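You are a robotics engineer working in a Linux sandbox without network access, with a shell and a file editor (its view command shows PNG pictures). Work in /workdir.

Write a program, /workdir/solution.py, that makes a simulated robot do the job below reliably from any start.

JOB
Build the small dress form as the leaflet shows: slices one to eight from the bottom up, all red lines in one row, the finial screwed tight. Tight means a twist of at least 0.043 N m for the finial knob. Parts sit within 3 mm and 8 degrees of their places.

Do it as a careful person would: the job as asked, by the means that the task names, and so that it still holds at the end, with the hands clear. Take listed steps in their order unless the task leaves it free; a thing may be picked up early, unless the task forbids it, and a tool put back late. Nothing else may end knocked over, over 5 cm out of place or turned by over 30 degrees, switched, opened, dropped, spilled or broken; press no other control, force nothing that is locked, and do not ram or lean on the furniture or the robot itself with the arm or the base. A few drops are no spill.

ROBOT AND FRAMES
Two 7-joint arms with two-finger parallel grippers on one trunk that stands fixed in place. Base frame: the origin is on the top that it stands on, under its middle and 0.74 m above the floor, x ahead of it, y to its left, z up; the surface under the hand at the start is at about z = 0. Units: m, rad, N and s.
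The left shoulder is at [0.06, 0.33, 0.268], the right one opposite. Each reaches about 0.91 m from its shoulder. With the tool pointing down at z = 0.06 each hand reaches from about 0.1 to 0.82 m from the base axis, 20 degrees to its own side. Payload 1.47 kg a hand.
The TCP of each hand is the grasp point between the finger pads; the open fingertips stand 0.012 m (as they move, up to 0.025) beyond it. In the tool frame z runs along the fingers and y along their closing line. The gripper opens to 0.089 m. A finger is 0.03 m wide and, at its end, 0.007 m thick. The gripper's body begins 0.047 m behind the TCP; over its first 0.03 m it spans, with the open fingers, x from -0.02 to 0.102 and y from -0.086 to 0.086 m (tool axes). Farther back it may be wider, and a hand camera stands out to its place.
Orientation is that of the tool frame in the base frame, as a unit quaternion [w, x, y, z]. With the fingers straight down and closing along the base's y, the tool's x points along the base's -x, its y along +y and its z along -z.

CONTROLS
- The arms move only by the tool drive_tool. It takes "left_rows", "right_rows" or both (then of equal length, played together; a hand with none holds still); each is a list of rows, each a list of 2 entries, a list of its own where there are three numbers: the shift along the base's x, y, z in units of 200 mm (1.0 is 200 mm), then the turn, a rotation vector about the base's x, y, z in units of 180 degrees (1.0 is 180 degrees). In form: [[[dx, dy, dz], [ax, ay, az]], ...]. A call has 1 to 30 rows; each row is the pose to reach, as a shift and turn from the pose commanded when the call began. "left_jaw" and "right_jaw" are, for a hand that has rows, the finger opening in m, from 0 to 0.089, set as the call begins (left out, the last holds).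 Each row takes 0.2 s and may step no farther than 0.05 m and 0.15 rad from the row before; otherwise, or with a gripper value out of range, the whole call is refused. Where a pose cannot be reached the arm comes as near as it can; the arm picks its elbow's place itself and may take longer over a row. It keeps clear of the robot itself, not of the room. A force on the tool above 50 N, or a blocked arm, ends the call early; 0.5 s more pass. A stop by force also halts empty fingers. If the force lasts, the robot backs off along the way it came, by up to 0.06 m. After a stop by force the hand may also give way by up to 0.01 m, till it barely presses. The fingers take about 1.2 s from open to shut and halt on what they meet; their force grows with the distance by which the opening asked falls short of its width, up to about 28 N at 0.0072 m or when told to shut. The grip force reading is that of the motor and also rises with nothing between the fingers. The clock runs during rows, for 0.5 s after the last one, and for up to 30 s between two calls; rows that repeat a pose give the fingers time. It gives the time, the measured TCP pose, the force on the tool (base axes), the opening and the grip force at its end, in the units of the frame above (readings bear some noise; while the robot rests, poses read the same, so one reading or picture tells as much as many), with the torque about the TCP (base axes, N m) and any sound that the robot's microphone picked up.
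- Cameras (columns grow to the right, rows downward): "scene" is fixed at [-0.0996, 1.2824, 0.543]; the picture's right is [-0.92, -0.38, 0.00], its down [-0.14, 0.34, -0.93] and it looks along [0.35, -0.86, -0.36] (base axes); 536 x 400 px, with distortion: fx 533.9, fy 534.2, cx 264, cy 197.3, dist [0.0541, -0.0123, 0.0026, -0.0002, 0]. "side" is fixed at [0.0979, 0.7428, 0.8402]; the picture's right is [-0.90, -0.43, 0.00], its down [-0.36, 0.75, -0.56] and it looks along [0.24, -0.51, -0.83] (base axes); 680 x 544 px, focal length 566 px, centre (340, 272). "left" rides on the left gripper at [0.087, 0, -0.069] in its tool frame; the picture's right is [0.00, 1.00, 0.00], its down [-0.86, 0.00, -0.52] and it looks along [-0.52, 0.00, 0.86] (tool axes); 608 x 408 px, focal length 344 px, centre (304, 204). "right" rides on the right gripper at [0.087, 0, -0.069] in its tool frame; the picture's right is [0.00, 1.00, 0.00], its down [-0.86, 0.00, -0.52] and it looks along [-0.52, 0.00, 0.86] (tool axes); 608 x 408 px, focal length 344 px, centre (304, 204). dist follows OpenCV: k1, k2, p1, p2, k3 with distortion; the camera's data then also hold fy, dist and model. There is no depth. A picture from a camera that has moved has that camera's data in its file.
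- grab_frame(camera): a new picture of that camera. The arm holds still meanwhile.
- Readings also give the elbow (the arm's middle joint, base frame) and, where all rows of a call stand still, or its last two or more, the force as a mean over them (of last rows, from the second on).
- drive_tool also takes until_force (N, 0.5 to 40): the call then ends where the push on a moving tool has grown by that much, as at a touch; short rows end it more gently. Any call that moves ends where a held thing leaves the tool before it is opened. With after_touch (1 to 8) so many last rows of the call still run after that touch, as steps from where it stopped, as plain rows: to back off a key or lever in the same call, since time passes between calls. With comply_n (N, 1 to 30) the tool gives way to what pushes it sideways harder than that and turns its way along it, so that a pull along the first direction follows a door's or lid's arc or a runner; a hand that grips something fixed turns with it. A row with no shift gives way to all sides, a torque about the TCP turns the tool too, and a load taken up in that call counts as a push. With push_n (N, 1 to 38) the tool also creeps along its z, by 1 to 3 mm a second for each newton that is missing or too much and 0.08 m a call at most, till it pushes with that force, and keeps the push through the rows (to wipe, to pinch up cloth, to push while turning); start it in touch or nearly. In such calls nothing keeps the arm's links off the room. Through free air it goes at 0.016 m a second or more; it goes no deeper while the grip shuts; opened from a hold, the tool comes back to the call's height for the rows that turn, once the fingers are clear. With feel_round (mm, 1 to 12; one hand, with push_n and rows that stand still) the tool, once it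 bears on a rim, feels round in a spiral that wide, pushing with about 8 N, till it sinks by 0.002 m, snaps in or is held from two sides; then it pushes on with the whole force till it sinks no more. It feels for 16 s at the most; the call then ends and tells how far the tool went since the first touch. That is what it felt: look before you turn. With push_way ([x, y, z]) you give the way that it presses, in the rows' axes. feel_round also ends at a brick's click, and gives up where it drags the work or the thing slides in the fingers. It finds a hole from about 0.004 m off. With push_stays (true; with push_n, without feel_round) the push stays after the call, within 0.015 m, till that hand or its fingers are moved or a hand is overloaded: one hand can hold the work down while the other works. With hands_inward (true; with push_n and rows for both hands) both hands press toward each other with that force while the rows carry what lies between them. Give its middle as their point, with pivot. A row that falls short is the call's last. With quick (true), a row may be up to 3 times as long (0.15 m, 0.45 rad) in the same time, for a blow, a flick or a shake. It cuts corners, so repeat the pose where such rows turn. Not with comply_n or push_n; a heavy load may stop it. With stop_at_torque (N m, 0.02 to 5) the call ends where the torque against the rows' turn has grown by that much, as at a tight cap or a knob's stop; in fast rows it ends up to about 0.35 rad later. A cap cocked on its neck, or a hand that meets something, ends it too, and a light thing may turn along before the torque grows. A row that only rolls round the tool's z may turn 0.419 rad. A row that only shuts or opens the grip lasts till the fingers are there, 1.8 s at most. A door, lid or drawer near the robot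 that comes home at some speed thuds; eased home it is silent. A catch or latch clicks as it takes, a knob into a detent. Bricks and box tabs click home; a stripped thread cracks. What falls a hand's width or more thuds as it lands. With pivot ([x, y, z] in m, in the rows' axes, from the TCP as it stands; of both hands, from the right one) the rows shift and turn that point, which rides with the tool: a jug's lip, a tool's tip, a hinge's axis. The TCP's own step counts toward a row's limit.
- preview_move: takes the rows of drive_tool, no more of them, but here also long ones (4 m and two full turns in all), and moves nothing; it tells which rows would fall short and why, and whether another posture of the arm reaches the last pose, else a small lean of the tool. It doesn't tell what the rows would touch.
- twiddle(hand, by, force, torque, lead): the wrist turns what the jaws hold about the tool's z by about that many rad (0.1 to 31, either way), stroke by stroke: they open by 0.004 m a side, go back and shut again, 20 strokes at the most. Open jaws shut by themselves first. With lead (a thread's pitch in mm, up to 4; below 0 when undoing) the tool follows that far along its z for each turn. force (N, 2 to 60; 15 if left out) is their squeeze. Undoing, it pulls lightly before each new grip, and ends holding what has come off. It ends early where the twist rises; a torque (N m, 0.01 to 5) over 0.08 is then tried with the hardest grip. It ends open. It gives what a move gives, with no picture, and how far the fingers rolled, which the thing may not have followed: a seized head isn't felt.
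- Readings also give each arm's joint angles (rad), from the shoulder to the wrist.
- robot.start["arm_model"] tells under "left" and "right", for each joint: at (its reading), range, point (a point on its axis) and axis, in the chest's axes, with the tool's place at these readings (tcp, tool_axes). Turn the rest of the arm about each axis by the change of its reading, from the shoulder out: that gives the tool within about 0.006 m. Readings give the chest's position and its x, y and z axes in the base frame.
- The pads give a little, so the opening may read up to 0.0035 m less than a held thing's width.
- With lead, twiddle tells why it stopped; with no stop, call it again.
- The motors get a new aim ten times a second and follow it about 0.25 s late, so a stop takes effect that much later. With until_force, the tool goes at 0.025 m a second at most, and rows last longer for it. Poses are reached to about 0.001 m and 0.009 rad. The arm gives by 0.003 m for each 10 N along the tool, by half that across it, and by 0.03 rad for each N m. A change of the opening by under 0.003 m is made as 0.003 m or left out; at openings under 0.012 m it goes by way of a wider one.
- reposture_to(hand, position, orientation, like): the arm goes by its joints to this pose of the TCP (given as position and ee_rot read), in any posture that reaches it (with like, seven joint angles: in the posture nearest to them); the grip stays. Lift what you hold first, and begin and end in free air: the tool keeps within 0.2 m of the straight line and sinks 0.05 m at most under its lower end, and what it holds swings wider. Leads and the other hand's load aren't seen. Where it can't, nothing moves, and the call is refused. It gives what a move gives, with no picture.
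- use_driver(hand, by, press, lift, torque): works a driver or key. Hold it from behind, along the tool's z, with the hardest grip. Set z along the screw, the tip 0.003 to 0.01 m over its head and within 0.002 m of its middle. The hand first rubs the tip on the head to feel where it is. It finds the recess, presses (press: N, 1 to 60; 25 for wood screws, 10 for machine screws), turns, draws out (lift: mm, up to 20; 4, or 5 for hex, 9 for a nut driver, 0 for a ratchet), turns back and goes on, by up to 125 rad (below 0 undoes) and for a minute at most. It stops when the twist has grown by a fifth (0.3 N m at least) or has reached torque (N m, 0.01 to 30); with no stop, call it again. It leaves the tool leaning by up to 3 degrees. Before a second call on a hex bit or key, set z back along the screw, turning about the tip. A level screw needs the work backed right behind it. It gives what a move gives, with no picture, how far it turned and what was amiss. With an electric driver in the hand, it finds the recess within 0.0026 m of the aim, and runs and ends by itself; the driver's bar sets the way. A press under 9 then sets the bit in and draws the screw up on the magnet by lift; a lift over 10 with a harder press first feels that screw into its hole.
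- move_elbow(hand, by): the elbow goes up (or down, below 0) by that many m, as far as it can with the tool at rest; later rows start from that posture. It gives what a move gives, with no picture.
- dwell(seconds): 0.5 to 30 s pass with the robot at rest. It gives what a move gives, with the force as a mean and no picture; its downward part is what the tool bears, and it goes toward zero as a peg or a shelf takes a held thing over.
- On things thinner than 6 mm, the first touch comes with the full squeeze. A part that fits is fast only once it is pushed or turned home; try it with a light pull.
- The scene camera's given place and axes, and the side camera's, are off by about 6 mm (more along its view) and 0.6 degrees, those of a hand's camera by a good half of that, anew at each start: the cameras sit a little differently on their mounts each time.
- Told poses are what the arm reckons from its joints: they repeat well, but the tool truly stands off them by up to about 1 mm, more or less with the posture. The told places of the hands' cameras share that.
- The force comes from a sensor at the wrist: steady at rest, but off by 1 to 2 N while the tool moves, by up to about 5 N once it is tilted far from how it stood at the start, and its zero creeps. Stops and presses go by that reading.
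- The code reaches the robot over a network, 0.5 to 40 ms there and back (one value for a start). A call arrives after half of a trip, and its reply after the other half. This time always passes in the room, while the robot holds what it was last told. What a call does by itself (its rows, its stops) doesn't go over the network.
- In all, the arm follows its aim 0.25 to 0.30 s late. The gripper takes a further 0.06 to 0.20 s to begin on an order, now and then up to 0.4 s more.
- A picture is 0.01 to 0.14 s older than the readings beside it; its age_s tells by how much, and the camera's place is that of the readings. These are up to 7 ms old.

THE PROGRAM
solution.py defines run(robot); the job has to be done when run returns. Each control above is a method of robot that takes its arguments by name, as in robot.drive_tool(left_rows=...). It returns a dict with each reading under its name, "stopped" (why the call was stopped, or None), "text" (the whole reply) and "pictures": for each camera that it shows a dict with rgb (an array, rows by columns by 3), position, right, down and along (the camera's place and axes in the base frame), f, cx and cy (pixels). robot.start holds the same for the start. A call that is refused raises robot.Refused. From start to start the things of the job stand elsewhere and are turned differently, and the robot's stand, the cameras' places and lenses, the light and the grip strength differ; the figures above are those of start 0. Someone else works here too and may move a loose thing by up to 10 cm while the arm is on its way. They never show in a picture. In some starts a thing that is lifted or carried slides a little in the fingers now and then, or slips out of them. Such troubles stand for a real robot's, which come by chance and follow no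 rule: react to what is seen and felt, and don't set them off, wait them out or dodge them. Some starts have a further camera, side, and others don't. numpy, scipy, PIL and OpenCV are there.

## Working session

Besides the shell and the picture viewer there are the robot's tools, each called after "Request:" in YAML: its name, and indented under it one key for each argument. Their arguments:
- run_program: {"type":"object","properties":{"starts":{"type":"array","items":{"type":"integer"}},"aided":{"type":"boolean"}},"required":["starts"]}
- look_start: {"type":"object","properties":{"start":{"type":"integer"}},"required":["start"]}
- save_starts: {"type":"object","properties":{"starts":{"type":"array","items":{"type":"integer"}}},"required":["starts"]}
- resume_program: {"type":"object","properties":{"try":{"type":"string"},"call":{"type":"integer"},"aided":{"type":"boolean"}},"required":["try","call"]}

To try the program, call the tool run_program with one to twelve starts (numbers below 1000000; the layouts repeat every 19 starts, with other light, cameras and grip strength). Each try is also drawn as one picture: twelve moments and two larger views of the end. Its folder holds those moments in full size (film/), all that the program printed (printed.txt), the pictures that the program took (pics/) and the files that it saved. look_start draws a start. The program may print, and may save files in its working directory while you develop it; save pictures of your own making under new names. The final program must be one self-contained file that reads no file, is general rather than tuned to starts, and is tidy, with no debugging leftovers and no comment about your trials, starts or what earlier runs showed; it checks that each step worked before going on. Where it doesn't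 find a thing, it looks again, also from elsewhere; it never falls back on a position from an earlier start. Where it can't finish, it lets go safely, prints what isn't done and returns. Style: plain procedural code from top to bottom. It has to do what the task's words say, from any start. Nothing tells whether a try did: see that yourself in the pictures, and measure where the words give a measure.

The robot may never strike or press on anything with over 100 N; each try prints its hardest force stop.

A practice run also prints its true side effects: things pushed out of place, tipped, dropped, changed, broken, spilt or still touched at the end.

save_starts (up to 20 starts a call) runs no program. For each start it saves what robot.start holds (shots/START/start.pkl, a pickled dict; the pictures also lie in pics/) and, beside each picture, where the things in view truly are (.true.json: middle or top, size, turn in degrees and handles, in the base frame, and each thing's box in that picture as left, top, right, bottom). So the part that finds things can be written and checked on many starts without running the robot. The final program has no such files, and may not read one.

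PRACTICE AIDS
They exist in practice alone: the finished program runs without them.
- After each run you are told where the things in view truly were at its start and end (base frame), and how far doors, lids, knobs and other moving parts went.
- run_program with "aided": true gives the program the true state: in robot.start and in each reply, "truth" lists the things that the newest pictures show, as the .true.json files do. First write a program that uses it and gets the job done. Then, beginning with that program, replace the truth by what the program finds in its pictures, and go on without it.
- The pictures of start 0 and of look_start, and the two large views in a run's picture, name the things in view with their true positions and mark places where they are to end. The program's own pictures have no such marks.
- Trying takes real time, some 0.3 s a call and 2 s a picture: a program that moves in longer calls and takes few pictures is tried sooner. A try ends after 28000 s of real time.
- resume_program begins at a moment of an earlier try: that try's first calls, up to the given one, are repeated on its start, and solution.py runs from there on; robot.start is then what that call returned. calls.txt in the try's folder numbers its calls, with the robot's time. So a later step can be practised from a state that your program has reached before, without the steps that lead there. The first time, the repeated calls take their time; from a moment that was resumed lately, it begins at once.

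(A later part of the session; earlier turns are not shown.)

Request:
run_program:
  starts: [39,40,42,47,48,49,50,51,53,54,55,56]
  aided: true

```text
start 39: the program ran to its end; ended at 53 s after 20 calls; force stops 0; side effects: none; picture: runs/021_start39/film.png
truly, at the start (base frame, m): dress form foot middle [0.283, -0.095, 0.015], turned -95.0 degrees; turned stem middle [0.262, -0.252, 0.024], turned -98.0 degrees; oval plate middle [0.272, 0.073, 0.016], turned -90.0 degrees; thigh slice middle [0.349, -0.263, 0.019], turned -94.0 degrees; hip slice middle [0.445, 0.197, 0.019], turned -97.0 degrees; high hip slice middle [0.419, -0.379, 0.019], turned 68.0 degrees; waist slice middle [0.356, 0.073, 0.019], turned -93.0 degrees; midriff slice middle [0.328, -0.386, 0.019], turned -92.0 degrees; bust slice middle [0.136, 0.175, 0.013], turned 75.0 degrees; chest slice middle [0.428, -0.274, 0.019], turned -96.0 degrees; shoulder slice middle [0.335, 0.17, 0.019], turned 158.0 degrees; neck block middle [0.414, 0.09, 0.018], turned 126.0 degrees; finial knob middle [0.276, -0.351, 0.017], turned 174.0 degrees; dress form leaflet middle [0.616, -0.065, 0.133], turned -89.0 degrees; slice tray middle [0.357, 0.135, 0.005], turned -90.0 degrees; stem tray middle [0.339, -0.325, 0.005], turned -98.0 degrees
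truly, at the end (base frame, m): dress form foot middle [0.283, -0.095, 0.015], turned -95.0 degrees; turned stem middle [0.262, -0.252, 0.024], turned -98.0 degrees; oval plate middle [0.272, 0.073, 0.016], turned -90.0 degrees; thigh slice middle [0.349, -0.263, 0.019], turned -94.0 degrees; hip slice middle [0.445, 0.197, 0.019], turned -97.0 degrees; high hip slice middle [0.419, -0.379, 0.019], turned 68.0 degrees; waist slice middle [0.356, 0.073, 0.019], turned -93.0 degrees; midriff slice middle [0.328, -0.386, 0.019], turned -92.0 degrees; bust slice middle [0.136, 0.175, 0.013], turned 75.0 degrees; chest slice middle [0.428, -0.274, 0.019], turned -96.0 degrees; shoulder slice middle [0.335, 0.17, 0.019], turned 158.0 degrees; neck block middle [0.414, 0.09, 0.018], turned 126.0 degrees; finial knob middle [0.276, -0.351, 0.017], turned 174.0 degrees; yellow t-shirt middle [0.341, 0.457, 0.032], its own corners (two of the hem, then the upper outer ends) [[0.337, 0.536, 0.001], [0.345, 0.464, 0.001], [0.243, 0.408, 0.001], [0.418, 0.512, 0.001]], the middle of its top edge [0.318, 0.373, 0.005], 20% lying open; needle case middle [0.432, 0.745, 0.034], turned -90.0 degrees; blue caddy spool middle [0.495, 0.718, 0.028], turned -90.0 degrees
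#7 t14 calibrate left -> False
#10 t18 calibrate left -> False
#14 t31 calibrate left -> False
#17 t42 calibrate left -> False
#20 t53 calibrate left -> False
#20 t53 get_ready  -> False
Not done: the foot wasn't found or didn't stay in place, so nothing is built t53 calls 20 cpu 22 lower 0 left tool 0 travel fails 317 leant 0 staged 0

start 40: the program ran to its end; ended at 667 s after 411 calls; force stops 0; side effects: none; picture: runs/021_start40/film.png
truly, at the start (base frame, m): dress form foot middle [0.378, 0.207, 0.015], turned 119.0 degrees; turned stem middle [0.162, 0.05, 0.018], turned 171.0 degrees; oval plate middle [0.272, 0.373, 0.016], turned -90.0 degrees; thigh slice middle [0.359, 0.047, 0.019], turned -86.0 degrees; hip slice middle [0.445, 0.497, 0.019], turned -97.0 degrees; high hip slice middle [0.384, -0.078, 0.019], turned 144.0 degrees; waist slice middle [0.356, 0.373, 0.019], turned -93.0 degrees; midriff slice middle [0.275, -0.002, 0.019], turned 127.0 degrees; bust slice middle [0.153, 0.46, 0.013], turned 119.0 degrees; chest slice middle [0.438, 0.047, 0.019], turned -88.0 degrees; shoulder slice middle [0.346, 0.508, 0.019], turned 95.0 degrees; neck block middle [0.458, 0.398, 0.018], turned -50.0 degrees; finial knob middle [0.311, -0.129, 0.017], turned 114.0 degrees; slice tray middle [0.357, 0.435, 0.005], turned -90.0 degrees; stem tray middle [0.357, -0.015, 0.005], turned -90.0 degrees; dress form leaflet middle [0.622, 0.242, 0.133], turned -90.0 degrees
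truly, at the end (base frame, m): dress form foot middle [0.377, 0.206, 0.015], turned 122.0 degrees; turned stem middle [0.377, 0.206, 0.036], turned -148.0 degrees; oval plate middle [0.376, 0.206, 0.056], turned 122.0 degrees; thigh slice middle [0.376, 0.206, 0.071], turned 122.0 degrees; hip slice middle [0.376, 0.206, 0.089], turned 122.0 degrees; high hip slice middle [0.376, 0.207, 0.107], turned 121.0 degrees; waist slice middle [0.378, 0.208, 0.124], turned 122.0 degrees; midriff slice middle [0.38, 0.209, 0.142], turned 122.0 degrees; bust slice middle [0.381, 0.209, 0.16], turned 122.0 degrees; chest slice middle [0.382, 0.209, 0.178], turned 122.0 degrees; shoulder slice middle [0.378, 0.207, 0.196], turned 120.0 degrees; neck block middle [0.378, 0.207, 0.213], turned -149.0 degrees; finial knob middle [0.378, 0.207, 0.228], turned 141.0 degrees; yellow t-shirt middle [0.341, 0.757, 0.032], its own corners (two of the hem, then the upper outer ends) [[0.336, 0.836, 0.001], [0.345, 0.764, 0.001], [0.243, 0.708, 0.001], [0.418, 0.812, 0.001]], the middle of its top edge [0.318, 0.673, 0.005], 20% lying open; slice tray middle [0.357, 0.435, 0.005], turned -90.0 degrees; stem tray middle [0.357, -0.015, 0.005], turned -90.0 degrees
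#102 t126 press_home right stem -> False
#191 t238 press_home right slice 3 -> False
The dress form is built and its finial is tight. t667 calls 411 cpu 19 lower 22 left tool 0 travel fails 1 leant 2 staged 1

start 42: the program ran to its end; ended at 662 s after 402 calls; force stops 0; side effects: none; picture: runs/021_start42/film.png
truly, at the start (base frame, m): dress form foot middle [0.278, 0.213, 0.015], turned -135.0 degrees; turned stem middle [0.157, 0.067, 0.018], turned 121.0 degrees; oval plate middle [0.272, 0.373, 0.016], turned -90.0 degrees; thigh slice middle [0.359, 0.047, 0.019], turned -86.0 degrees; hip slice middle [0.445, 0.497, 0.019], turned -97.0 degrees; high hip slice middle [0.444, -0.077, 0.019], turned -81.0 degrees; waist slice middle [0.361, 0.345, 0.019], turned -105.0 degrees; midriff slice middle [0.32, -0.057, 0.019], turned 121.0 degrees; bust slice middle [0.161, 0.482, 0.013], turned -59.0 degrees; chest slice middle [0.438, 0.047, 0.019], turned -88.0 degrees; shoulder slice middle [0.356, 0.497, 0.019], turned -82.0 degrees; neck block middle [0.425, 0.366, 0.018], turned 154.0 degrees; finial knob middle [0.218, -0.162, 0.011], turned 57.0 degrees; yellow t-shirt middle [0.341, 0.757, 0.032], its own corners (two of the hem, then the upper outer ends) [[0.336, 0.836, 0.001], [0.345, 0.764, 0.001], [0.243, 0.708, 0.001], [0.418, 0.812, 0.001]], the middle of its top edge [0.318, 0.673, 0.005], 20% lying open; stem tray middle [0.357, -0.015, 0.005], turned -90.0 degrees; slice tray middle [0.357, 0.435, 0.005], turned -90.0 degrees
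truly, at the end (base frame, m): dress form foot middle [0.278, 0.213, 0.015], turned -135.0 degrees; turned stem middle [0.278, 0.213, 0.036], turned 135.0 degrees; oval plate middle [0.279, 0.213, 0.056], turned -134.0 degrees; thigh slice middle [0.28, 0.212, 0.071], turned -134.0 degrees; hip slice middle [0.28, 0.211, 0.089], turned -134.0 degrees; high hip slice middle [0.279, 0.211, 0.107], turned -134.0 degrees; waist slice middle [0.278, 0.213, 0.124], turned -134.0 degrees; midriff slice middle [0.276, 0.215, 0.142], turned -134.0 degrees; bust slice middle [0.275, 0.216, 0.16], turned -134.0 degrees; chest slice middle [0.275, 0.216, 0.178], turned -134.0 degrees; shoulder slice middle [0.278, 0.214, 0.196], turned -136.0 degrees; neck block middle [0.279, 0.214, 0.213], turned 45.0 degrees; finial knob middle [0.279, 0.214, 0.228], turned 75.0 degrees; yellow t-shirt middle [0.341, 0.757, 0.032], its own corners (two of the hem, then the upper outer ends) [[0.336, 0.836, 0.001], [0.345, 0.764, 0.001], [0.243, 0.708, 0.001], [0.418, 0.812, 0.001]], the middle of its top edge [0.318, 0.673, 0.005], 20% lying open; slice tray middle [0.357, 0.435, 0.005], turned -90.0 degrees; stem tray middle [0.357, -0.015, 0.005], turned -90.0 degrees
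#90 t117 press_home right stem -> False
#130 t168 pick right slice 1 -> None
#206 t264 press_home left slice 4 -> False
The dress form is built and its finial is tight. t662 calls 402 cpu 17 lower 22 left tool 0 travel fails 1 leant 2 staged 1

start 47: the program ran to its end; ended at 786 s after 477 calls; force stops 0; side effects: none; picture: runs/021_start47/film.png
truly, at the start (base frame, m): dress form foot middle [0.276, 0.216, 0.015], turned -70.0 degrees; turned stem middle [0.023, 0.085, 0.018], turned 32.0 degrees; oval plate middle [0.172, 0.373, 0.016], turned -90.0 degrees; thigh slice middle [0.272, 0.037, 0.019], turned -87.0 degrees; hip slice middle [0.346, 0.455, 0.019], turned 88.0 degrees; high hip slice middle [0.355, -0.089, 0.019], turned -82.0 degrees; waist slice middle [0.256, 0.373, 0.019], turned -93.0 degrees; midriff slice middle [0.248, -0.053, 0.019], turned 4.0 degrees; bust slice middle [0.053, 0.489, 0.013], turned -168.0 degrees; chest slice middle [0.352, 0.035, 0.019], turned -89.0 degrees; shoulder slice middle [0.217, 0.497, 0.019], turned 119.0 degrees; neck block middle [0.314, 0.373, 0.018], turned -3.0 degrees; finial knob middle [0.283, -0.137, 0.017], turned 131.0 degrees; dress form leaflet middle [0.521, 0.21, 0.133], turned -90.0 degrees; slice tray middle [0.257, 0.435, 0.005], turned -90.0 degrees; stem tray middle [0.269, -0.025, 0.005], turned -91.0 degrees
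truly, at the end (base frame, m): dress form foot middle [0.276, 0.216, 0.015], turned -70.0 degrees; turned stem middle [0.276, 0.216, 0.036], turned 110.0 degrees; oval plate middle [0.277, 0.216, 0.056], turned -70.0 degrees; thigh slice middle [0.278, 0.217, 0.071], turned -70.0 degrees; hip slice middle [0.279, 0.217, 0.089], turned -70.0 degrees; high hip slice middle [0.279, 0.216, 0.107], turned -70.0 degrees; waist slice middle [0.277, 0.216, 0.124], turned -70.0 degrees; midriff slice middle [0.275, 0.215, 0.142], turned -70.0 degrees; bust slice middle [0.273, 0.215, 0.16], turned -70.0 degrees; chest slice middle [0.273, 0.215, 0.178], turned -70.0 degrees; shoulder slice middle [0.276, 0.216, 0.196], turned -72.0 degrees; neck block middle [0.277, 0.217, 0.213], turned -70.0 degrees; finial knob middle [0.277, 0.217, 0.228], turned 119.0 degrees; yellow t-shirt middle [0.241, 0.757, 0.032], its own corners (two of the hem, then the upper outer ends) [[0.236, 0.836, 0.001], [0.245, 0.764, 0.001], [0.143, 0.708, 0.001], [0.318, 0.812, 0.001]], the middle of its top edge [0.218, 0.673, 0.005], 20% lying open; stem tray middle [0.269, -0.025, 0.005], turned -91.0 degrees; slice tray middle [0.257, 0.435, 0.005], turned -90.0 degrees
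#90 t115 press_home left stem -> False
#129 t175 pick left plate -> None
#166 t228 press_home left plate -> False
The dress form is built and its finial is tight. t786 calls 477 cpu 20 lower 30 left tool 0 travel fails 1 leant 2 staged 4

start 48: the program ran to its end; ended at 476 s after 369 calls; force stops 0; side effects: none; picture: runs/021_start48/film.png
truly, at the start (base frame, m): dress form foot middle [0.388, 0.009, 0.015], turned -155.0 degrees; turned stem middle [0.142, -0.106, 0.018], turned -132.0 degrees; oval plate middle [0.272, 0.173, 0.016], turned -90.0 degrees; thigh slice middle [0.359, -0.153, 0.019], turned -86.0 degrees; hip slice middle [0.445, 0.297, 0.019], turned -97.0 degrees; high hip slice middle [0.444, -0.277, 0.019], turned -81.0 degrees; waist slice middle [0.356, 0.173, 0.019], turned -93.0 degrees; midriff slice middle [0.267, -0.267, 0.019], turned -15.0 degrees; bust slice middle [0.12, 0.216, 0.013], turned -103.0 degrees; chest slice middle [0.438, -0.153, 0.019], turned -88.0 degrees; shoulder slice middle [0.306, 0.279, 0.019], turned -148.0 degrees; neck block middle [0.41, 0.165, 0.018], turned 20.0 degrees; finial knob middle [0.233, -0.367, 0.011], turned 163.0 degrees; dress form leaflet middle [0.618, 0.026, 0.133], turned -86.0 degrees; stem tray middle [0.357, -0.215, 0.005], turned -90.0 degrees; slice tray middle [0.357, 0.235, 0.005], turned -90.0 degrees
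truly, at the end (base frame, m): dress form foot middle [0.388, 0.009, 0.015], turned -155.0 degrees; turned stem middle [0.388, 0.009, 0.036], turned -156.0 degrees; oval plate middle [0.389, 0.007, 0.056], turned -156.0 degrees; thigh slice middle [0.39, 0.006, 0.071], turned -155.0 degrees; hip slice middle [0.39, 0.006, 0.089], turned -155.0 degrees; high hip slice middle [0.39, 0.007, 0.107], turned -156.0 degrees; waist slice middle [0.39, 0.01, 0.124], turned -156.0 degrees; midriff slice middle [0.389, 0.012, 0.142], turned -156.0 degrees; bust slice middle [0.389, 0.014, 0.16], turned -156.0 degrees; chest slice middle [0.389, 0.014, 0.178], turned -155.0 degrees; shoulder slice middle [0.391, 0.01, 0.196], turned -155.0 degrees; neck block middle [0.391, 0.01, 0.213], turned -63.0 degrees; finial knob middle [0.233, -0.367, 0.011], turned 163.0 degrees; yellow t-shirt middle [0.341, 0.557, 0.032], its own corners (two of the hem, then the upper outer ends) [[0.337, 0.636, 0.001], [0.345, 0.564, 0.001], [0.243, 0.508, 0.001], [0.418, 0.612, 0.001]], the middle of its top edge [0.318, 0.473, 0.005], 20% lying open; slice tray middle [0.357, 0.235, 0.005], turned -90.0 degrees; stem tray middle [0.357, -0.215, 0.005], turned -90.0 degrees
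#126 t162 press_home right slice 1 -> False
#152 t195 press_home left slice 2 -> False
#360 t463 pick left finial -> None
#361 t465 pick left finial -> None
#362 t466 pick left finial -> None
#363 t467 pick left finial -> None
#364 t469 pick left finial -> None
#365 t470 pick left finial -> None
#366 t472 pick left finial -> None
#367 t473 pick left finial -> None
#368 t475 pick left finial -> None
#369 t476 pick left finial -> None
#369 t476 add_part finial -> False
Not done: these parts are not on the form: finial t476 calls 369 cpu 21 lower 25 left tool 0 travel fails 10 leant 0 staged 1

start 49: the program ran to its end; ended at 678 s after 416 calls; force stops 0; side effects: none; picture: runs/021_start49/film.png
truly, at the start (base frame, m): dress form foot middle [0.33, 0.102, 0.015], turned -100.0 degrees; turned stem middle [0.255, -0.055, 0.024], turned -90.0 degrees; oval plate middle [0.272, 0.273, 0.016], turned -90.0 degrees; thigh slice middle [0.34, -0.081, 0.019], turned -104.0 degrees; hip slice middle [0.445, 0.397, 0.019], turned -97.0 degrees; high hip slice middle [0.429, -0.179, 0.019], turned -81.0 degrees; waist slice middle [0.356, 0.273, 0.019], turned -93.0 degrees; midriff slice middle [0.338, -0.179, 0.019], turned -84.0 degrees; bust slice middle [0.183, 0.39, 0.013], turned -20.0 degrees; chest slice middle [0.423, -0.055, 0.019], turned -88.0 degrees; shoulder slice middle [0.356, 0.397, 0.019], turned -82.0 degrees; neck block middle [0.43, 0.279, 0.018], turned 66.0 degrees; finial knob middle [0.23, -0.165, 0.017], turned -117.0 degrees; dress form leaflet middle [0.618, 0.129, 0.133], turned -92.0 degrees; stem tray middle [0.341, -0.117, 0.005], turned -90.0 degrees; slice tray middle [0.357, 0.335, 0.005], turned -90.0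 degrees
truly, at the end (base frame, m): dress form foot middle [0.33, 0.102, 0.015], turned -100.0 degrees; turned stem middle [0.331, 0.102, 0.036], turned -100.0 degrees; oval plate middle [0.332, 0.102, 0.056], turned -100.0 degrees; thigh slice middle [0.333, 0.102, 0.071], turned -100.0 degrees; hip slice middle [0.333, 0.102, 0.089], turned -100.0 degrees; high hip slice middle [0.333, 0.102, 0.107], turned -100.0 degrees; waist slice middle [0.332, 0.103, 0.124], turned -100.0 degrees; midriff slice middle [0.329, 0.103, 0.142], turned -100.0 degrees; bust slice middle [0.328, 0.103, 0.16], turned -100.0 degrees; chest slice middle [0.328, 0.104, 0.178], turned -100.0 degrees; shoulder slice middle [0.332, 0.103, 0.196], turned -101.0 degrees; neck block middle [0.332, 0.103, 0.213], turned -9.0 degrees; finial knob middle [0.332, 0.103, 0.228], turned -97.0 degrees; yellow t-shirt middle [0.341, 0.657, 0.032], its own corners (two of the hem, then the upper outer ends) [[0.337, 0.736, 0.001], [0.345, 0.664, 0.001], [0.243, 0.608, 0.001], [0.418, 0.712, 0.001]], the middle of its top edge [0.318, 0.573, 0.005], 20% lying open; slice tray middle [0.357, 0.335, 0.005], turned -90.0 degrees; stem tray middle [0.341, -0.117, 0.005], turned -90.0 degrees
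#87 t106 press_home right stem -> False
#137 t172 press_home right slice 1 -> False
The dress form is built and its finial is tight. t678 calls 416 cpu 17 lower 29 left tool 0 travel fails 0 leant 0 staged 1

start 50: the program ran to its end; ended at 624 s after 379 calls; force stops 0; side effects: none; picture: runs/021_start50/film.png
truly, at the start (base frame, m): dress form foot middle [0.351, 0.104, 0.015], turned -163.0 degrees; turned stem middle [0.138, -0.04, 0.018], turned -145.0 degrees; oval plate middle [0.272, 0.273, 0.016], turned -90.0 degrees; thigh slice middle [0.282, -0.101, 0.019], turned -74.0 degrees; hip slice middle [0.445, 0.397, 0.019], turned -97.0 degrees; high hip slice middle [0.444, -0.177, 0.019], turned -81.0 degrees; waist slice middle [0.361, 0.248, 0.019], turned -25.0 degrees; midriff slice middle [0.354, -0.209, 0.019], turned -152.0 degrees; bust slice middle [0.266, 0.398, 0.019], turned -99.0 degrees; chest slice middle [0.438, -0.053, 0.019], turned -88.0 degrees; shoulder slice middle [0.356, 0.397, 0.019], turned -82.0 degrees; neck block middle [0.442, 0.307, 0.018], turned -44.0 degrees; finial knob middle [0.436, -0.264, 0.011], turned 54.0 degrees; dress form leaflet middle [0.616, 0.084, 0.133], turned -87.0 degrees; slice tray middle [0.357, 0.335, 0.005], turned -90.0 degrees; stem tray middle [0.357, -0.115, 0.005], turned -90.0 degrees
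truly, at the end (base frame, m): dress form foot middle [0.351, 0.104, 0.015], turned -163.0 degrees; turned stem middle [0.351, 0.104, 0.036], turned -162.0 degrees; oval plate middle [0.351, 0.103, 0.056], turned -162.0 degrees; thigh slice middle [0.351, 0.102, 0.071], turned -162.0 degrees; hip slice middle [0.351, 0.102, 0.089], turned -162.0 degrees; high hip slice middle [0.351, 0.103, 0.107], turned -161.0 degrees; waist slice middle [0.351, 0.105, 0.124], turned -161.0 degrees; midriff slice middle [0.35, 0.107, 0.142], turned -161.0 degrees; bust slice middle [0.349, 0.109, 0.16], turned -161.0 degrees; chest slice middle [0.349, 0.108, 0.178], turned -163.0 degrees; shoulder slice middle [0.35, 0.105, 0.196], turned -165.0 degrees; neck block middle [0.351, 0.104, 0.213], turned -164.0 degrees; finial knob middle [0.351, 0.104, 0.228], turned 67.0 degrees; yellow t-shirt middle [0.341, 0.657, 0.032], its own corners (two of the hem, then the upper outer ends) [[0.337, 0.736, 0.001], [0.345, 0.664, 0.001], [0.243, 0.608, 0.001], [0.418, 0.712, 0.001]], the middle of its top edge [0.318, 0.573, 0.005], 20% lying open; slice tray middle [0.357, 0.335, 0.005], turned -90.0 degrees; stem tray middle [0.357, -0.115, 0.005], turned -90.0 degrees
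The dress form is built and its finial is tight. t624 calls 379 cpu 19 lower 22 left tool 0 travel fails 0 leant 0 staged 0

start 51: the program ran to its end; ended at 795 s after 517 calls; force stops 0; side effects: none; picture: runs/021_start51/film.png
truly, at the start (base frame, m): dress form foot middle [0.351, 0.014, 0.015], turned -15.0 degrees; turned stem middle [0.145, -0.104, 0.018], turned 161.0 degrees; oval plate middle [0.266, 0.173, 0.016], turned -88.0 degrees; thigh slice middle [0.376, -0.184, 0.019], turned -91.0 degrees; hip slice middle [0.436, 0.301, 0.019], turned -95.0 degrees; high hip slice middle [0.449, -0.283, 0.019], turned 161.0 degrees; waist slice middle [0.37, 0.166, 0.019], turned 170.0 degrees; midriff slice middle [0.343, -0.279, 0.019], turned 115.0 degrees; bust slice middle [0.184, 0.286, 0.013], turned 74.0 degrees; chest slice middle [0.455, -0.192, 0.019], turned -93.0 degrees; shoulder slice middle [0.347, 0.299, 0.019], turned -80.0 degrees; neck block middle [0.437, 0.178, 0.018], turned -89.0 degrees; finial knob middle [0.278, -0.232, 0.017], turned 123.0 degrees; stem tray middle [0.368, -0.246, 0.005], turned -95.0 degrees; dress form leaflet middle [0.626, 0.009, 0.133], turned -90.0 degrees; slice tray middle [0.35, 0.237, 0.005], turned -89.0 degrees
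truly, at the end (base frame, m): dress form foot middle [0.443, 0.043, 0.015], turned -15.0 degrees; turned stem middle [0.443, 0.043, 0.036], turned 167.0 degrees; oval plate middle [0.443, 0.044, 0.056], turned -12.0 degrees; thigh slice middle [0.444, 0.045, 0.071], turned -12.0 degrees; hip slice middle [0.444, 0.045, 0.089], turned -12.0 degrees; high hip slice middle [0.444, 0.044, 0.107], turned -12.0 degrees; waist slice middle [0.444, 0.042, 0.124], turned -12.0 degrees; midriff slice middle [0.444, 0.039, 0.142], turned -13.0 degrees; bust slice middle [0.444, 0.037, 0.16], turned -13.0 degrees; chest slice middle [0.444, 0.037, 0.178], turned -13.0 degrees; shoulder slice middle [0.445, 0.041, 0.196], turned -14.0 degrees; neck block middle [0.445, 0.041, 0.213], turned 166.0 degrees; finial knob middle [0.445, 0.041, 0.228], turned 164.0 degrees; yellow t-shirt middle [0.341, 0.557, 0.032], its own corners (two of the hem, then the upper outer ends) [[0.337, 0.636, 0.001], [0.345, 0.564, 0.001], [0.243, 0.508, 0.001], [0.418, 0.612, 0.001]], the middle of its top edge [0.318, 0.473, 0.005], 20% lying open; stem tray middle [0.368, -0.246, 0.005], turned -95.0 degrees; slice tray middle [0.35, 0.237, 0.005], turned -89.0 degrees
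#13 t20 calibrate left -> False
#133 t164 press_home left plate -> False
#160 t196 press_home right slice 1 -> False
#287 t364 press_home left slice 6 -> False
#421 t527 press_home left neck block -> False
The dress form is built and its finial is tight. t795 calls 517 cpu 18 lower 51 left tool 0 travel fails 0 leant 0 staged 1

start 53: the program ran to its end; ended at 681 s after 412 calls; force stops 0; side effects: none; picture: runs/021_start53/film.png
truly, at the start (base frame, m): dress form foot middle [0.345, 0.114, 0.015], turned 8.0 degrees; turned stem middle [0.271, -0.053, 0.024], turned -90.0 degrees; oval plate middle [0.272, 0.273, 0.016], turned -90.0 degrees; thigh slice middle [0.359, -0.053, 0.019], turned -86.0 degrees; hip slice middle [0.445, 0.397, 0.019], turned -97.0 degrees; high hip slice middle [0.338, -0.145, 0.019], turned -15.0 degrees; waist slice middle [0.353, 0.248, 0.019], turned 176.0 degrees; midriff slice middle [0.248, -0.268, 0.013], turned 174.0 degrees; bust slice middle [0.285, 0.428, 0.019], turned 178.0 degrees; chest slice middle [0.458, -0.141, 0.019], turned 96.0 degrees; shoulder slice middle [0.144, 0.44, 0.013], turned -126.0 degrees; neck block middle [0.414, 0.282, 0.018], turned 89.0 degrees; finial knob middle [0.314, -0.269, 0.011], turned -121.0 degrees; stem tray middle [0.357, -0.115, 0.005], turned -90.0 degrees; dress form leaflet middle [0.625, 0.07, 0.133], turned -89.0 degrees; slice tray middle [0.357, 0.335, 0.005], turned -90.0 degrees
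truly, at the end (base frame, m): dress form foot middle [0.345, 0.114, 0.015], turned 8.0 degrees; turned stem middle [0.345, 0.114, 0.036], turned -82.0 degrees; oval plate middle [0.345, 0.115, 0.056], turned 8.0 degrees; thigh slice middle [0.345, 0.116, 0.071], turned 8.0 degrees; hip slice middle [0.345, 0.117, 0.089], turned 8.0 degrees; high hip slice middle [0.346, 0.116, 0.107], turned 8.0 degrees; waist slice middle [0.346, 0.114, 0.124], turned 9.0 degrees; midriff slice middle [0.346, 0.112, 0.142], turned 9.0 degrees; bust slice middle [0.346, 0.11, 0.16], turned 9.0 degrees; chest slice middle [0.346, 0.111, 0.178], turned 7.0 degrees; shoulder slice middle [0.345, 0.114, 0.196], turned 5.0 degrees; neck block middle [0.345, 0.115, 0.213], turned 6.0 degrees; finial knob middle [0.345, 0.115, 0.228], turned -147.0 degrees; yellow t-shirt middle [0.341, 0.657, 0.032], its own corners (two of the hem, then the upper outer ends) [[0.337, 0.736, 0.001], [0.345, 0.664, 0.001], [0.243, 0.608, 0.001], [0.418, 0.712, 0.001]], the middle of its top edge [0.318, 0.573, 0.005], 20% lying open; stem tray middle [0.357, -0.115, 0.005], turned -90.0 degrees; slice tray middle [0.357, 0.335, 0.005], turned -90.0 degrees
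The dress form is built and its finial is tight. t680 calls 412 cpu 18 lower 27 left tool 0 travel fails 1 leant 0 staged 2

start 54: the program ran to its end; ended at 674 s after 415 calls; force stops 0; side effects: none; picture: runs/021_start54/film.png
truly, at the start (base frame, m): dress form foot middle [0.316, 0.217, 0.015], turned -69.0 degrees; turned stem middle [0.127, 0.042, 0.018], turned 119.0 degrees; oval plate middle [0.272, 0.373, 0.016], turned -90.0 degrees; thigh slice middle [0.359, 0.047, 0.019], turned -86.0 degrees; hip slice middle [0.445, 0.497, 0.019], turned -97.0 degrees; high hip slice middle [0.265, -0.068, 0.019], turned -40.0 degrees; waist slice middle [0.356, 0.373, 0.019], turned -93.0 degrees; midriff slice middle [0.354, -0.077, 0.019], turned -84.0 degrees; bust slice middle [0.146, 0.455, 0.013], turned 78.0 degrees; chest slice middle [0.45, -0.012, 0.019], turned 119.0 degrees; shoulder slice middle [0.356, 0.497, 0.019], turned -82.0 degrees; neck block middle [0.443, 0.373, 0.018], turned -90.0 degrees; finial knob middle [0.326, -0.159, 0.011], turned -170.0 degrees; slice tray middle [0.357, 0.435, 0.005], turned -90.0 degrees; stem tray middle [0.357, -0.015, 0.005], turned -90.0 degrees; dress form leaflet middle [0.617, 0.224, 0.133], turned -91.0 degrees
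truly, at the end (base frame, m): dress form foot middle [0.317, 0.217, 0.015], turned -69.0 degrees; turned stem middle [0.317, 0.216, 0.036], turned 111.0 degrees; oval plate middle [0.318, 0.217, 0.056], turned -69.0 degrees; thigh slice middle [0.32, 0.217, 0.071], turned -69.0 degrees; hip slice middle [0.32, 0.217, 0.089], turned -69.0 degrees; high hip slice middle [0.32, 0.217, 0.107], turned -69.0 degrees; waist slice middle [0.319, 0.216, 0.124], turned -69.0 degrees; midriff slice middle [0.316, 0.215, 0.142], turned -69.0 degrees; bust slice middle [0.314, 0.215, 0.16], turned -69.0 degrees; chest slice middle [0.314, 0.215, 0.178], turned -69.0 degrees; shoulder slice middle [0.318, 0.216, 0.196], turned -71.0 degrees; neck block middle [0.319, 0.217, 0.213], turned -160.0 degrees; finial knob middle [0.319, 0.217, 0.228], turned 179.0 degrees; yellow t-shirt middle [0.341, 0.757, 0.032], its own corners (two of the hem, then the upper outer ends) [[0.337, 0.836, 0.001], [0.345, 0.764, 0.001], [0.243, 0.708, 0.001], [0.418, 0.812, 0.001]], the middle of its top edge [0.318, 0.673, 0.005], 20% lying open; stem tray middle [0.357, -0.015, 0.005], turned -90.0 degrees; slice tray middle [0.357, 0.435, 0.005], turned -90.0 degrees
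#99 t128 pick left plate -> None
#200 t249 press_home left slice 4 -> False
The dress form is built and its finial is tight. t674 calls 415 cpu 18 lower 27 left tool 0 travel fails 0 leant 0 staged 1

start 55: the program ran to its end; ended at 678 s after 418 calls; force stops 0; side effects: none; picture: runs/021_start55/film.png
truly, at the start (base frame, m): dress form foot middle [0.333, 0.169, 0.015], turned 106.0 degrees; turned stem middle [0.201, -0.003, 0.024], turned -89.0 degrees; oval plate middle [0.222, 0.323, 0.016], turned -90.0 degrees; thigh slice middle [0.284, -0.01, 0.019], turned 2.0 degrees; hip slice middle [0.395, 0.447, 0.019], turned -97.0 degrees; high hip slice middle [0.339, -0.15, 0.019], turned 104.0 degrees; waist slice middle [0.31, 0.295, 0.019], turned -108.0 degrees; midriff slice middle [0.208, -0.149, 0.019], turned 59.0 degrees; bust slice middle [0.106, 0.464, 0.013], turned -31.0 degrees; chest slice middle [0.368, -0.002, 0.019], turned -87.0 degrees; shoulder slice middle [0.307, 0.463, 0.019], turned -87.0 degrees; neck block middle [0.399, 0.341, 0.018], turned 7.0 degrees; finial knob middle [0.2, -0.066, 0.017], turned 149.0 degrees; stem tray middle [0.288, -0.065, 0.005], turned -89.0 degrees; slice tray middle [0.307, 0.385, 0.005], turned -90.0 degrees; dress form leaflet middle [0.566, 0.169, 0.133], turned -90.0 degrees
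truly, at the end (base frame, m): dress form foot middle [0.333, 0.169, 0.015], turned 107.0 degrees; turned stem middle [0.334, 0.169, 0.036], turned -73.0 degrees; oval plate middle [0.332, 0.168, 0.056], turned 108.0 degrees; thigh slice middle [0.331, 0.168, 0.071], turned 108.0 degrees; hip slice middle [0.331, 0.168, 0.089], turned 108.0 degrees; high hip slice middle [0.331, 0.168, 0.107], turned 108.0 degrees; waist slice middle [0.333, 0.168, 0.124], turned 108.0 degrees; midriff slice middle [0.335, 0.169, 0.142], turned 108.0 degrees; bust slice middle [0.337, 0.169, 0.16], turned 108.0 degrees; chest slice middle [0.337, 0.169, 0.178], turned 108.0 degrees; shoulder slice middle [0.334, 0.169, 0.196], turned 106.0 degrees; neck block middle [0.333, 0.168, 0.213], turned -73.0 degrees; finial knob middle [0.333, 0.168, 0.228], turned 135.0 degrees; yellow t-shirt middle [0.291, 0.707, 0.032], its own corners (two of the hem, then the upper outer ends) [[0.287, 0.786, 0.001], [0.295, 0.714, 0.001], [0.193, 0.658, 0.001], [0.368, 0.762, 0.001]], the middle of its top edge [0.268, 0.623, 0.005], 20% lying open; stem tray middle [0.288, -0.065, 0.005], turned -89.0 degrees; slice tray middle [0.307, 0.385, 0.005], turned -90.0 degrees
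The dress form is built and its finial is tight. t678 calls 418 cpu 17 lower 29 left tool 0 travel fails 0 leant 0 staged 2

start 56: the program ran to its end; ended at 603 s after 358 calls; force stops 0; side effects: none; picture: runs/021_start56/film.png
truly, at the start (base frame, m): dress form foot middle [0.363, -0.001, 0.015], turned -178.0 degrees; turned stem middle [0.198, -0.158, 0.018], turned 79.0 degrees; oval plate middle [0.272, 0.173, 0.016], turned -90.0 degrees; thigh slice middle [0.371, -0.163, 0.019], turned -82.0 degrees; hip slice middle [0.445, 0.297, 0.019], turned -97.0 degrees; high hip slice middle [0.465, -0.281, 0.019], turned -77.0 degrees; waist slice middle [0.356, 0.173, 0.019], turned -93.0 degrees; midriff slice middle [0.375, -0.287, 0.019], turned -80.0 degrees; bust slice middle [0.154, 0.229, 0.013], turned 8.0 degrees; chest slice middle [0.45, -0.158, 0.019], turned -84.0 degrees; shoulder slice middle [0.356, 0.297, 0.019], turned -82.0 degrees; neck block middle [0.438, 0.143, 0.018], turned -178.0 degrees; finial knob middle [0.296, -0.34, 0.017], turned 19.0 degrees; dress form leaflet middle [0.632, 0.036, 0.133], turned -91.0 degrees; slice tray middle [0.357, 0.235, 0.005], turned -90.0 degrees; stem tray middle [0.373, -0.225, 0.005], turned -86.0 degrees
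truly, at the end (base frame, m): dress form foot middle [0.363, -0.001, 0.015], turned -179.0 degrees; turned stem middle [0.363, -0.001, 0.036], turned 91.0 degrees; oval plate middle [0.363, -0.002, 0.056], turned -178.0 degrees; thigh slice middle [0.363, -0.003, 0.071], turned -178.0 degrees; hip slice middle [0.363, -0.003, 0.089], turned -177.0 degrees; high hip slice middle [0.363, -0.002, 0.107], turned -177.0 degrees; waist slice middle [0.363, 0.0, 0.124], turned -177.0 degrees; midriff slice middle [0.364, 0.003, 0.142], turned -177.0 degrees; bust slice middle [0.363, 0.005, 0.16], turned -177.0 degrees; chest slice middle [0.364, 0.005, 0.178], turned -179.0 degrees; shoulder slice middle [0.363, 0.001, 0.196], turned 179.0 degrees; neck block middle [0.364, 0.0, 0.213], turned -180.0 degrees; finial knob middle [0.364, 0.0, 0.228], turned 109.0 degrees; yellow t-shirt middle [0.341, 0.557, 0.032], its own corners (two of the hem, then the upper outer ends) [[0.337, 0.636, 0.001], [0.345, 0.564, 0.001], [0.243, 0.508, 0.001], [0.418, 0.612, 0.001]], the middle of its top edge [0.318, 0.473, 0.005], 20% lying open; slice tray middle [0.357, 0.235, 0.005], turned -90.0 degrees; stem tray middle [0.373, -0.225, 0.005], turned -86.0 degrees
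#254 t330 set_on right slice 7 -> False
The dress form is built and its finial is tight. t603 calls 358 cpu 15 lower 13 left tool 1 travel fails 1 leant 0 staged 1
```

```bash
cd /workdir; head -20 runs/021_start39/full.txt | cut -c1-200; echo; grep -n -B3 -A1 leant runs/021_start{40,42,47}/full.txt | cut -c1-260; echo; grep -A12 "neck block is on" runs/021_start48/full.txt | cut -c1-200; grep -B8 -A12 "left the tool" runs/021_start56/full.txt | cut -c1-200
```

```text
   ! 1 t2 drive_tool head pan, tilt: [-0.262, 1.127]
   ! 2 t3 drive_tool head pan, tilt: [-0.262, 1.127]
   ! 3 t6 reposture_to head pan, tilt: [-0.262, 1.127]
   ! 4 t8 reposture_to head pan, tilt: [-0.262, 1.127]
#4 t8 travel left -> True
#4 t8 park left -> True
   ! 5 t11 reposture_to head pan, tilt: [-0.262, 1.127]
#5 t11 travel right -> True
#6 t11 find_form  -> True
   ! 7 t14 reposture_to head pan, tilt: [-0.262, 1.127]
#7 t14 travel right -> True
#7 t14 park right -> True
#7 t14 travel left -> False
#7 t14 travel left -> False
#7 t14 travel left -> False
#7 t14 travel left -> False
#7 t14 travel left -> False
#7 t14 travel left -> False
#7 t14 travel left -> False
#7 t14 travel left -> False

runs/021_start40/full.txt-1-#3 t8 travel left -> True
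runs/021_start40/full.txt-2-#3 t8 park left -> True
runs/021_start40/full.txt-3-#4 t10 travel right -> True
runs/021_start40/full.txt:4:   ! 6 t11 reposture_to the right forearm leant on something, up to 22 N|stops so far: 1|stopped (right hand): the arm was blocked (forearm on something outside); the commanded pose is now the measured one
runs/021_start40/full.txt-5-#6 t11 travel right -> False
runs/021_start40/full.txt:6:   ! 7 t13 reposture_to the right forearm leant on something, up to 11 N|stops so far: 1
runs/021_start40/full.txt-7-#7 t13 travel right -> True
--
runs/021_start42/full.txt-1-#3 t7 travel left -> True
runs/021_start42/full.txt-2-#3 t7 park left -> True
runs/021_start42/full.txt-3-#4 t9 travel right -> True
runs/021_start42/full.txt:4:   ! 6 t12 reposture_to the right forearm leant on something, up to 23 N|stops so far: 1|stopped (right hand): the arm was blocked (forearm on something outside); the commanded pose is now the measured one
runs/021_start42/full.txt-5-#6 t12 travel right -> False
runs/021_start42/full.txt:6:   ! 7 t14 reposture_to the right forearm leant on something, up to 8 N|stops so far: 1
runs/021_start42/full.txt-7-#7 t14 travel right -> True
--
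runs/021_start47/full.txt-1-#3 t8 travel left -> True
runs/021_start47/full.txt-2-#3 t8 park left -> True
runs/021_start47/full.txt-3-#4 t10 travel right -> True
runs/021_start47/full.txt:4:   ! 6 t12 reposture_to the right forearm leant on something, up to 35 N|stops so far: 1|stopped (right hand): the arm was blocked (forearm on something outside); the commanded pose is now the measured one
runs/021_start47/full.txt-5-#6 t12 travel right -> False
runs/021_start47/full.txt:6:   ! 7 t14 reposture_to the right forearm leant on something, up to 14 N|stops so far: 1
runs/021_start47/full.txt-7-#7 t14 travel right -> True

neck block is on
#358 t460 look_for  -> True
#359 t462 travel left -> True
#359 t462 park left -> True
#359 t462 park right -> True
#359 t462 plan_grip finial -> (left,([0.006 0.003 0.030 y30 t0],0.0218,.),True)
#360 t463 travel left -> False
#360 t463 pick left finial -> None
#360 t463 look_for  -> True
#360 t463 park left -> True
#360 t463 park right -> True
#360 t463 plan_grip finial -> (left,([0.006 0.004 0.030 y-150 t0],0.0218,.),True)
#361 t465 travel left -> False
#244 t314 look_for  -> True
#245 t318 travel left -> True
#245 t318 park left -> True
#245 t318 plan_grip slice 7 -> (right,([-0.001 0.000 0.044 y-90 t0],0.0316,.),True)
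#247 t320 travel right -> True
   measure slice 7 [ 0.5 -0.4  1.  -0.  -0.   0. ] edge 0.69 truth [ 0.3  0.7  0.1 -0.   0.  -0. ]
   measure slice 7 [-0.  -0.2  0.  -0.  -0.   0. ] edge 0.62 truth [ 0.2  0.5  0.1 -0.   0.  -0. ]
#253 t328 pick right slice 7 -> [-0.000 0.001 0.044 y-90 t0]
   ! 254 t330 reposture_to stopped (right hand): the held thing left the tool; the commanded pose is now the measured one
#254 t330 travel right -> False
#254 t330 set_on right slice 7 -> False
#255 t331 park left -> True
#256 t332 travel right -> True
#257 t332 look_for  -> True
#257 t332 park left -> True
#257 t332 plan_grip slice 7 -> (right,([-0.001 0.000 0.044 y-90 t0],0.0316,.),True)
#259 t335 travel right -> True
   measure slice 7 [-0.3  0.2 -0.  -0.   0.  -0.1] edge 0.67 truth [ 0.7  0.2  0.1 -0.   0.  -0.4]
   measure slice 7 [-0.1 -0.   0.  -0.   0.  -0. ] edge 0.60 truth [ 0.5  0.1  0.2 -0.1  0.  -0.4]
#265 t341 pick right slice 7 -> [0.000 0.001 0.044 y-90 t0]
#267 t345 travel right -> True
```

```bash
cd /workdir && for s in 40 42 47 48 49 51 54; do echo == $s; grep -B7 "press_home.*False" runs/021_start$s/full.txt | grep -v "travel\|stopped in row\|press_home\|aim_on\|neck\|lower.*0.00[5-9]" | cut -c1-150; done | head -90
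```

```text
== 40
   measure foot [ 0.2 -0.4  0.3  0.  -0.1 -0.1] edge 0.81 truth [ 0.4 -0.   0.3  0.  -0.1  0.2]
   ! 99 t122 drive_tool stops so far: 1
   ! 100 t123 drive_tool stops so far: 1
   in hand stem [ 0.4 -0.   0.5 -0.1  0.1 -1.7] edge 0.56 truth [ -0.6   0.4   0.7  -0.2  -0.2 173.5]
--
   measure slice 2 [ 1.1 -0.5 -0.4 -0.  -0.   0.9] edge 0.62 truth [ 0.3 -0.1 -0.4 -0.  -0.   0.3]
   ! 188 t233 drive_tool stops so far: 1
   ! 189 t234 drive_tool stops so far: 1
   in hand slice 3 [ 0.  -0.1  0.1 -0.1 -0.  -0.1] edge 0.69 truth [ 0.6  0.3 -0.3  0.1 -0.  -0.6]
== 42
   ! 86 t113 drive_tool stops so far: 1
   ! 87 t114 drive_tool stops so far: 1
   in hand stem [  0.4  -0.2   0.3  -0.8  -0.9 -10.7] edge 0.57 truth [ -0.2   0.9   0.2  -1.5  -0.1 -97. ]
   ! 89 t115 drive_tool stops so far: 1
#90 t117 lower right -> 0.0112
--
   measure slice 3 [ 0.4  0.9 -0.7  0.   0.   0.1] edge 0.51 truth [ 0.6  0.5 -0.7  0.   0.  -0.5]
   ! 203 t260 drive_tool stops so far: 1
   ! 204 t261 drive_tool stops so far: 1
   in hand slice 4 [-0.   0.1  0.1  0.   0.  -0.1] edge 0.64 truth [ 0.3  0.1  0.8  0.   0.2 -0.5]
== 47
   measure foot [ 0.7  0.1  0.1 -0.   0.   0. ] edge 0.79 truth [ 0.3  0.2  0.1 -0.   0.  -0.4]
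   ! 87 t112 drive_tool stops so far: 1
   ! 88 t113 drive_tool stops so far: 1
   in hand stem [ 0.  -0.3  0.4 -0.   0.1  0.3] edge 0.55 truth [-0.3 -0.4  1.3 -0.1 -0.3  2.9]
#90 t115 lower left -> 0.0106
--
   measure stem [ 0.4  0.1  0.3  0.   0.  -0.9] edge 0.52 truth [ -0.   -0.2   0.3  -0.    0.  179.6]
   ! 163 t224 drive_tool stops so far: 1
   ! 164 t226 drive_tool stops so far: 1
   in hand plate [ 0.   0.  -0.   0.   0.1 -0. ] edge 0.60 truth [ 0.4  1.   0.5  0.3  0.3 -0.2]
== 48
   in hand slice 1 [ 0.2 -0.7  0.3  0.1 -0.   0. ] edge 0.68 truth [-0.4 -0.2  0.1  0.4  0.1 -0.4]
   measure plate [-0.1  1.   0.4  0.   0.  -0.2] edge 0.68 truth [ 0.   0.9  0.4  0.   0.  -0.6]
   in hand slice 1 [-0.   0.1  0.   0.1  0.1 -0. ] edge 0.69 truth [-0.2 -0.1  0.6 -0.3  0.1  0.1]
--
   in hand slice 2 [ 0.  -0.3  0.   0.3 -0.1  0. ] edge 0.63 truth [ 0.4  0.4  0.7  0.5 -0.  -0.1]
   measure slice 1 [-0.2  1.5  0.2  0.   0.   0.4] edge 0.64 truth [0.4 0.9 0.2 0.  0.  0. ]
   in hand slice 2 [-0.1  0.  -0.1  0.1  0.1 -0.1] edge 0.66 truth [ 0.9  0.2  0.2  0.3 -0.  -0.1]
== 49
   in hand stem [  0.5  -0.4   0.1   0.3  -0.1 -11.1] edge 0.63 truth [ 0.3  0.2 -0.   0.4  0.  79.9]
   measure foot [-0.   0.1  0.1 -0.  -0.   0.1] edge 0.80 truth [-0.5  0.4  0.1 -0.  -0.   0.2]
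   in hand stem [-0.2  0.4  0.5  0.1  0.2  0.4] edge 0.55 truth [-0.3 -0.5 -0.1  0.   0.2 80.1]
#87 t106 lower right -> 0.0112
--
   in hand slice 1 [ 0.6 -0.6 -0.   0.3  0.  -0.2] edge 0.69 truth [-0.2 -0.8 -0.1  0.3  0.3  0.2]
   measure plate [-0.9  0.5  0.6  0.  -0.   1.1] edge 0.70 truth [-0.2  1.   0.6  0.  -0.   0.2]
   in hand slice 1 [-0.   0.1  0.1  0.1  0.   0. ] edge 0.67 truth [ 0.7 -0.6  0.5  0.3 -0.2  0.2]
== 51
   in hand plate [ 0.  -0.6  0.7 -0.3  0.1 -0. ] edge 0.67 truth [ 0.2 -0.7  0.1 -0.6 -0.1 -0.3]
   measure stem [ 0.2 -0.8  0.3 -0.  -0.  -5.2] edge 0.49 truth [ -0.9  -0.1   0.3   0.   -0.  178.6]
   in hand plate [-0.   0.2  0.1  0.3  0.1 -0.1] edge 0.61 truth [ 0.7  0.1  1.3  0.3 -0.2 -0.5]
--
   in hand slice 1 [ 0.  -0.7 -0.5  0.5 -0.1  0.5] edge 0.65 truth [ 0.6  0.7 -0.3  0.4 -0.4  0.4]
   measure plate [ 0.9  0.5  0.5 -0.  -0.  -0.1] edge 0.67 truth [ 0.9  1.   0.5 -0.  -0.  -0.3]
   in hand slice 1 [-0.   0.1  0.   0.1  0.1 -0.1] edge 0.71 truth [ 0.3  0.5  0.3 -0.4  0.2 -0.4]
--
   in hand slice 6 [-0.3  0.7  0.3 -0.2  0.1  0.2] edge 0.60 truth [ 1.2 -0.6  0.1 -0.2 -0.   0.2]
   measure slice 5 [ 2.4 -2.6 -0.8 -0.   0.  -0.4] edge 0.56 truth [ 0.9 -0.3 -0.8 -0.   0.   0.4]
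   in hand slice 6 [-0. -0.  0.  0.  0.  0.] edge 0.61 truth [ 0.4 -0.2  0.3 -0.3  0.6  0.3]
--
== 54
   in hand slice 4 [ 0.2 -0.4  0.5  0.6  0.1  0.6] edge 0.60 truth [ 0.   0.5  1.   0.4  0.2 -0.1]
   measure slice 3 [ 0.2  1.6 -0.3  0.  -0.   0.2] edge 0.53 truth [ 0.1  0.9 -0.3  0.  -0.  -0.3]
   in hand slice 4 [ 0.   0.2  0.2  0.1 -0.  -0.1] edge 0.66 truth [ 0.5  0.3  0.6  0.3 -0.1 -0.3]
```

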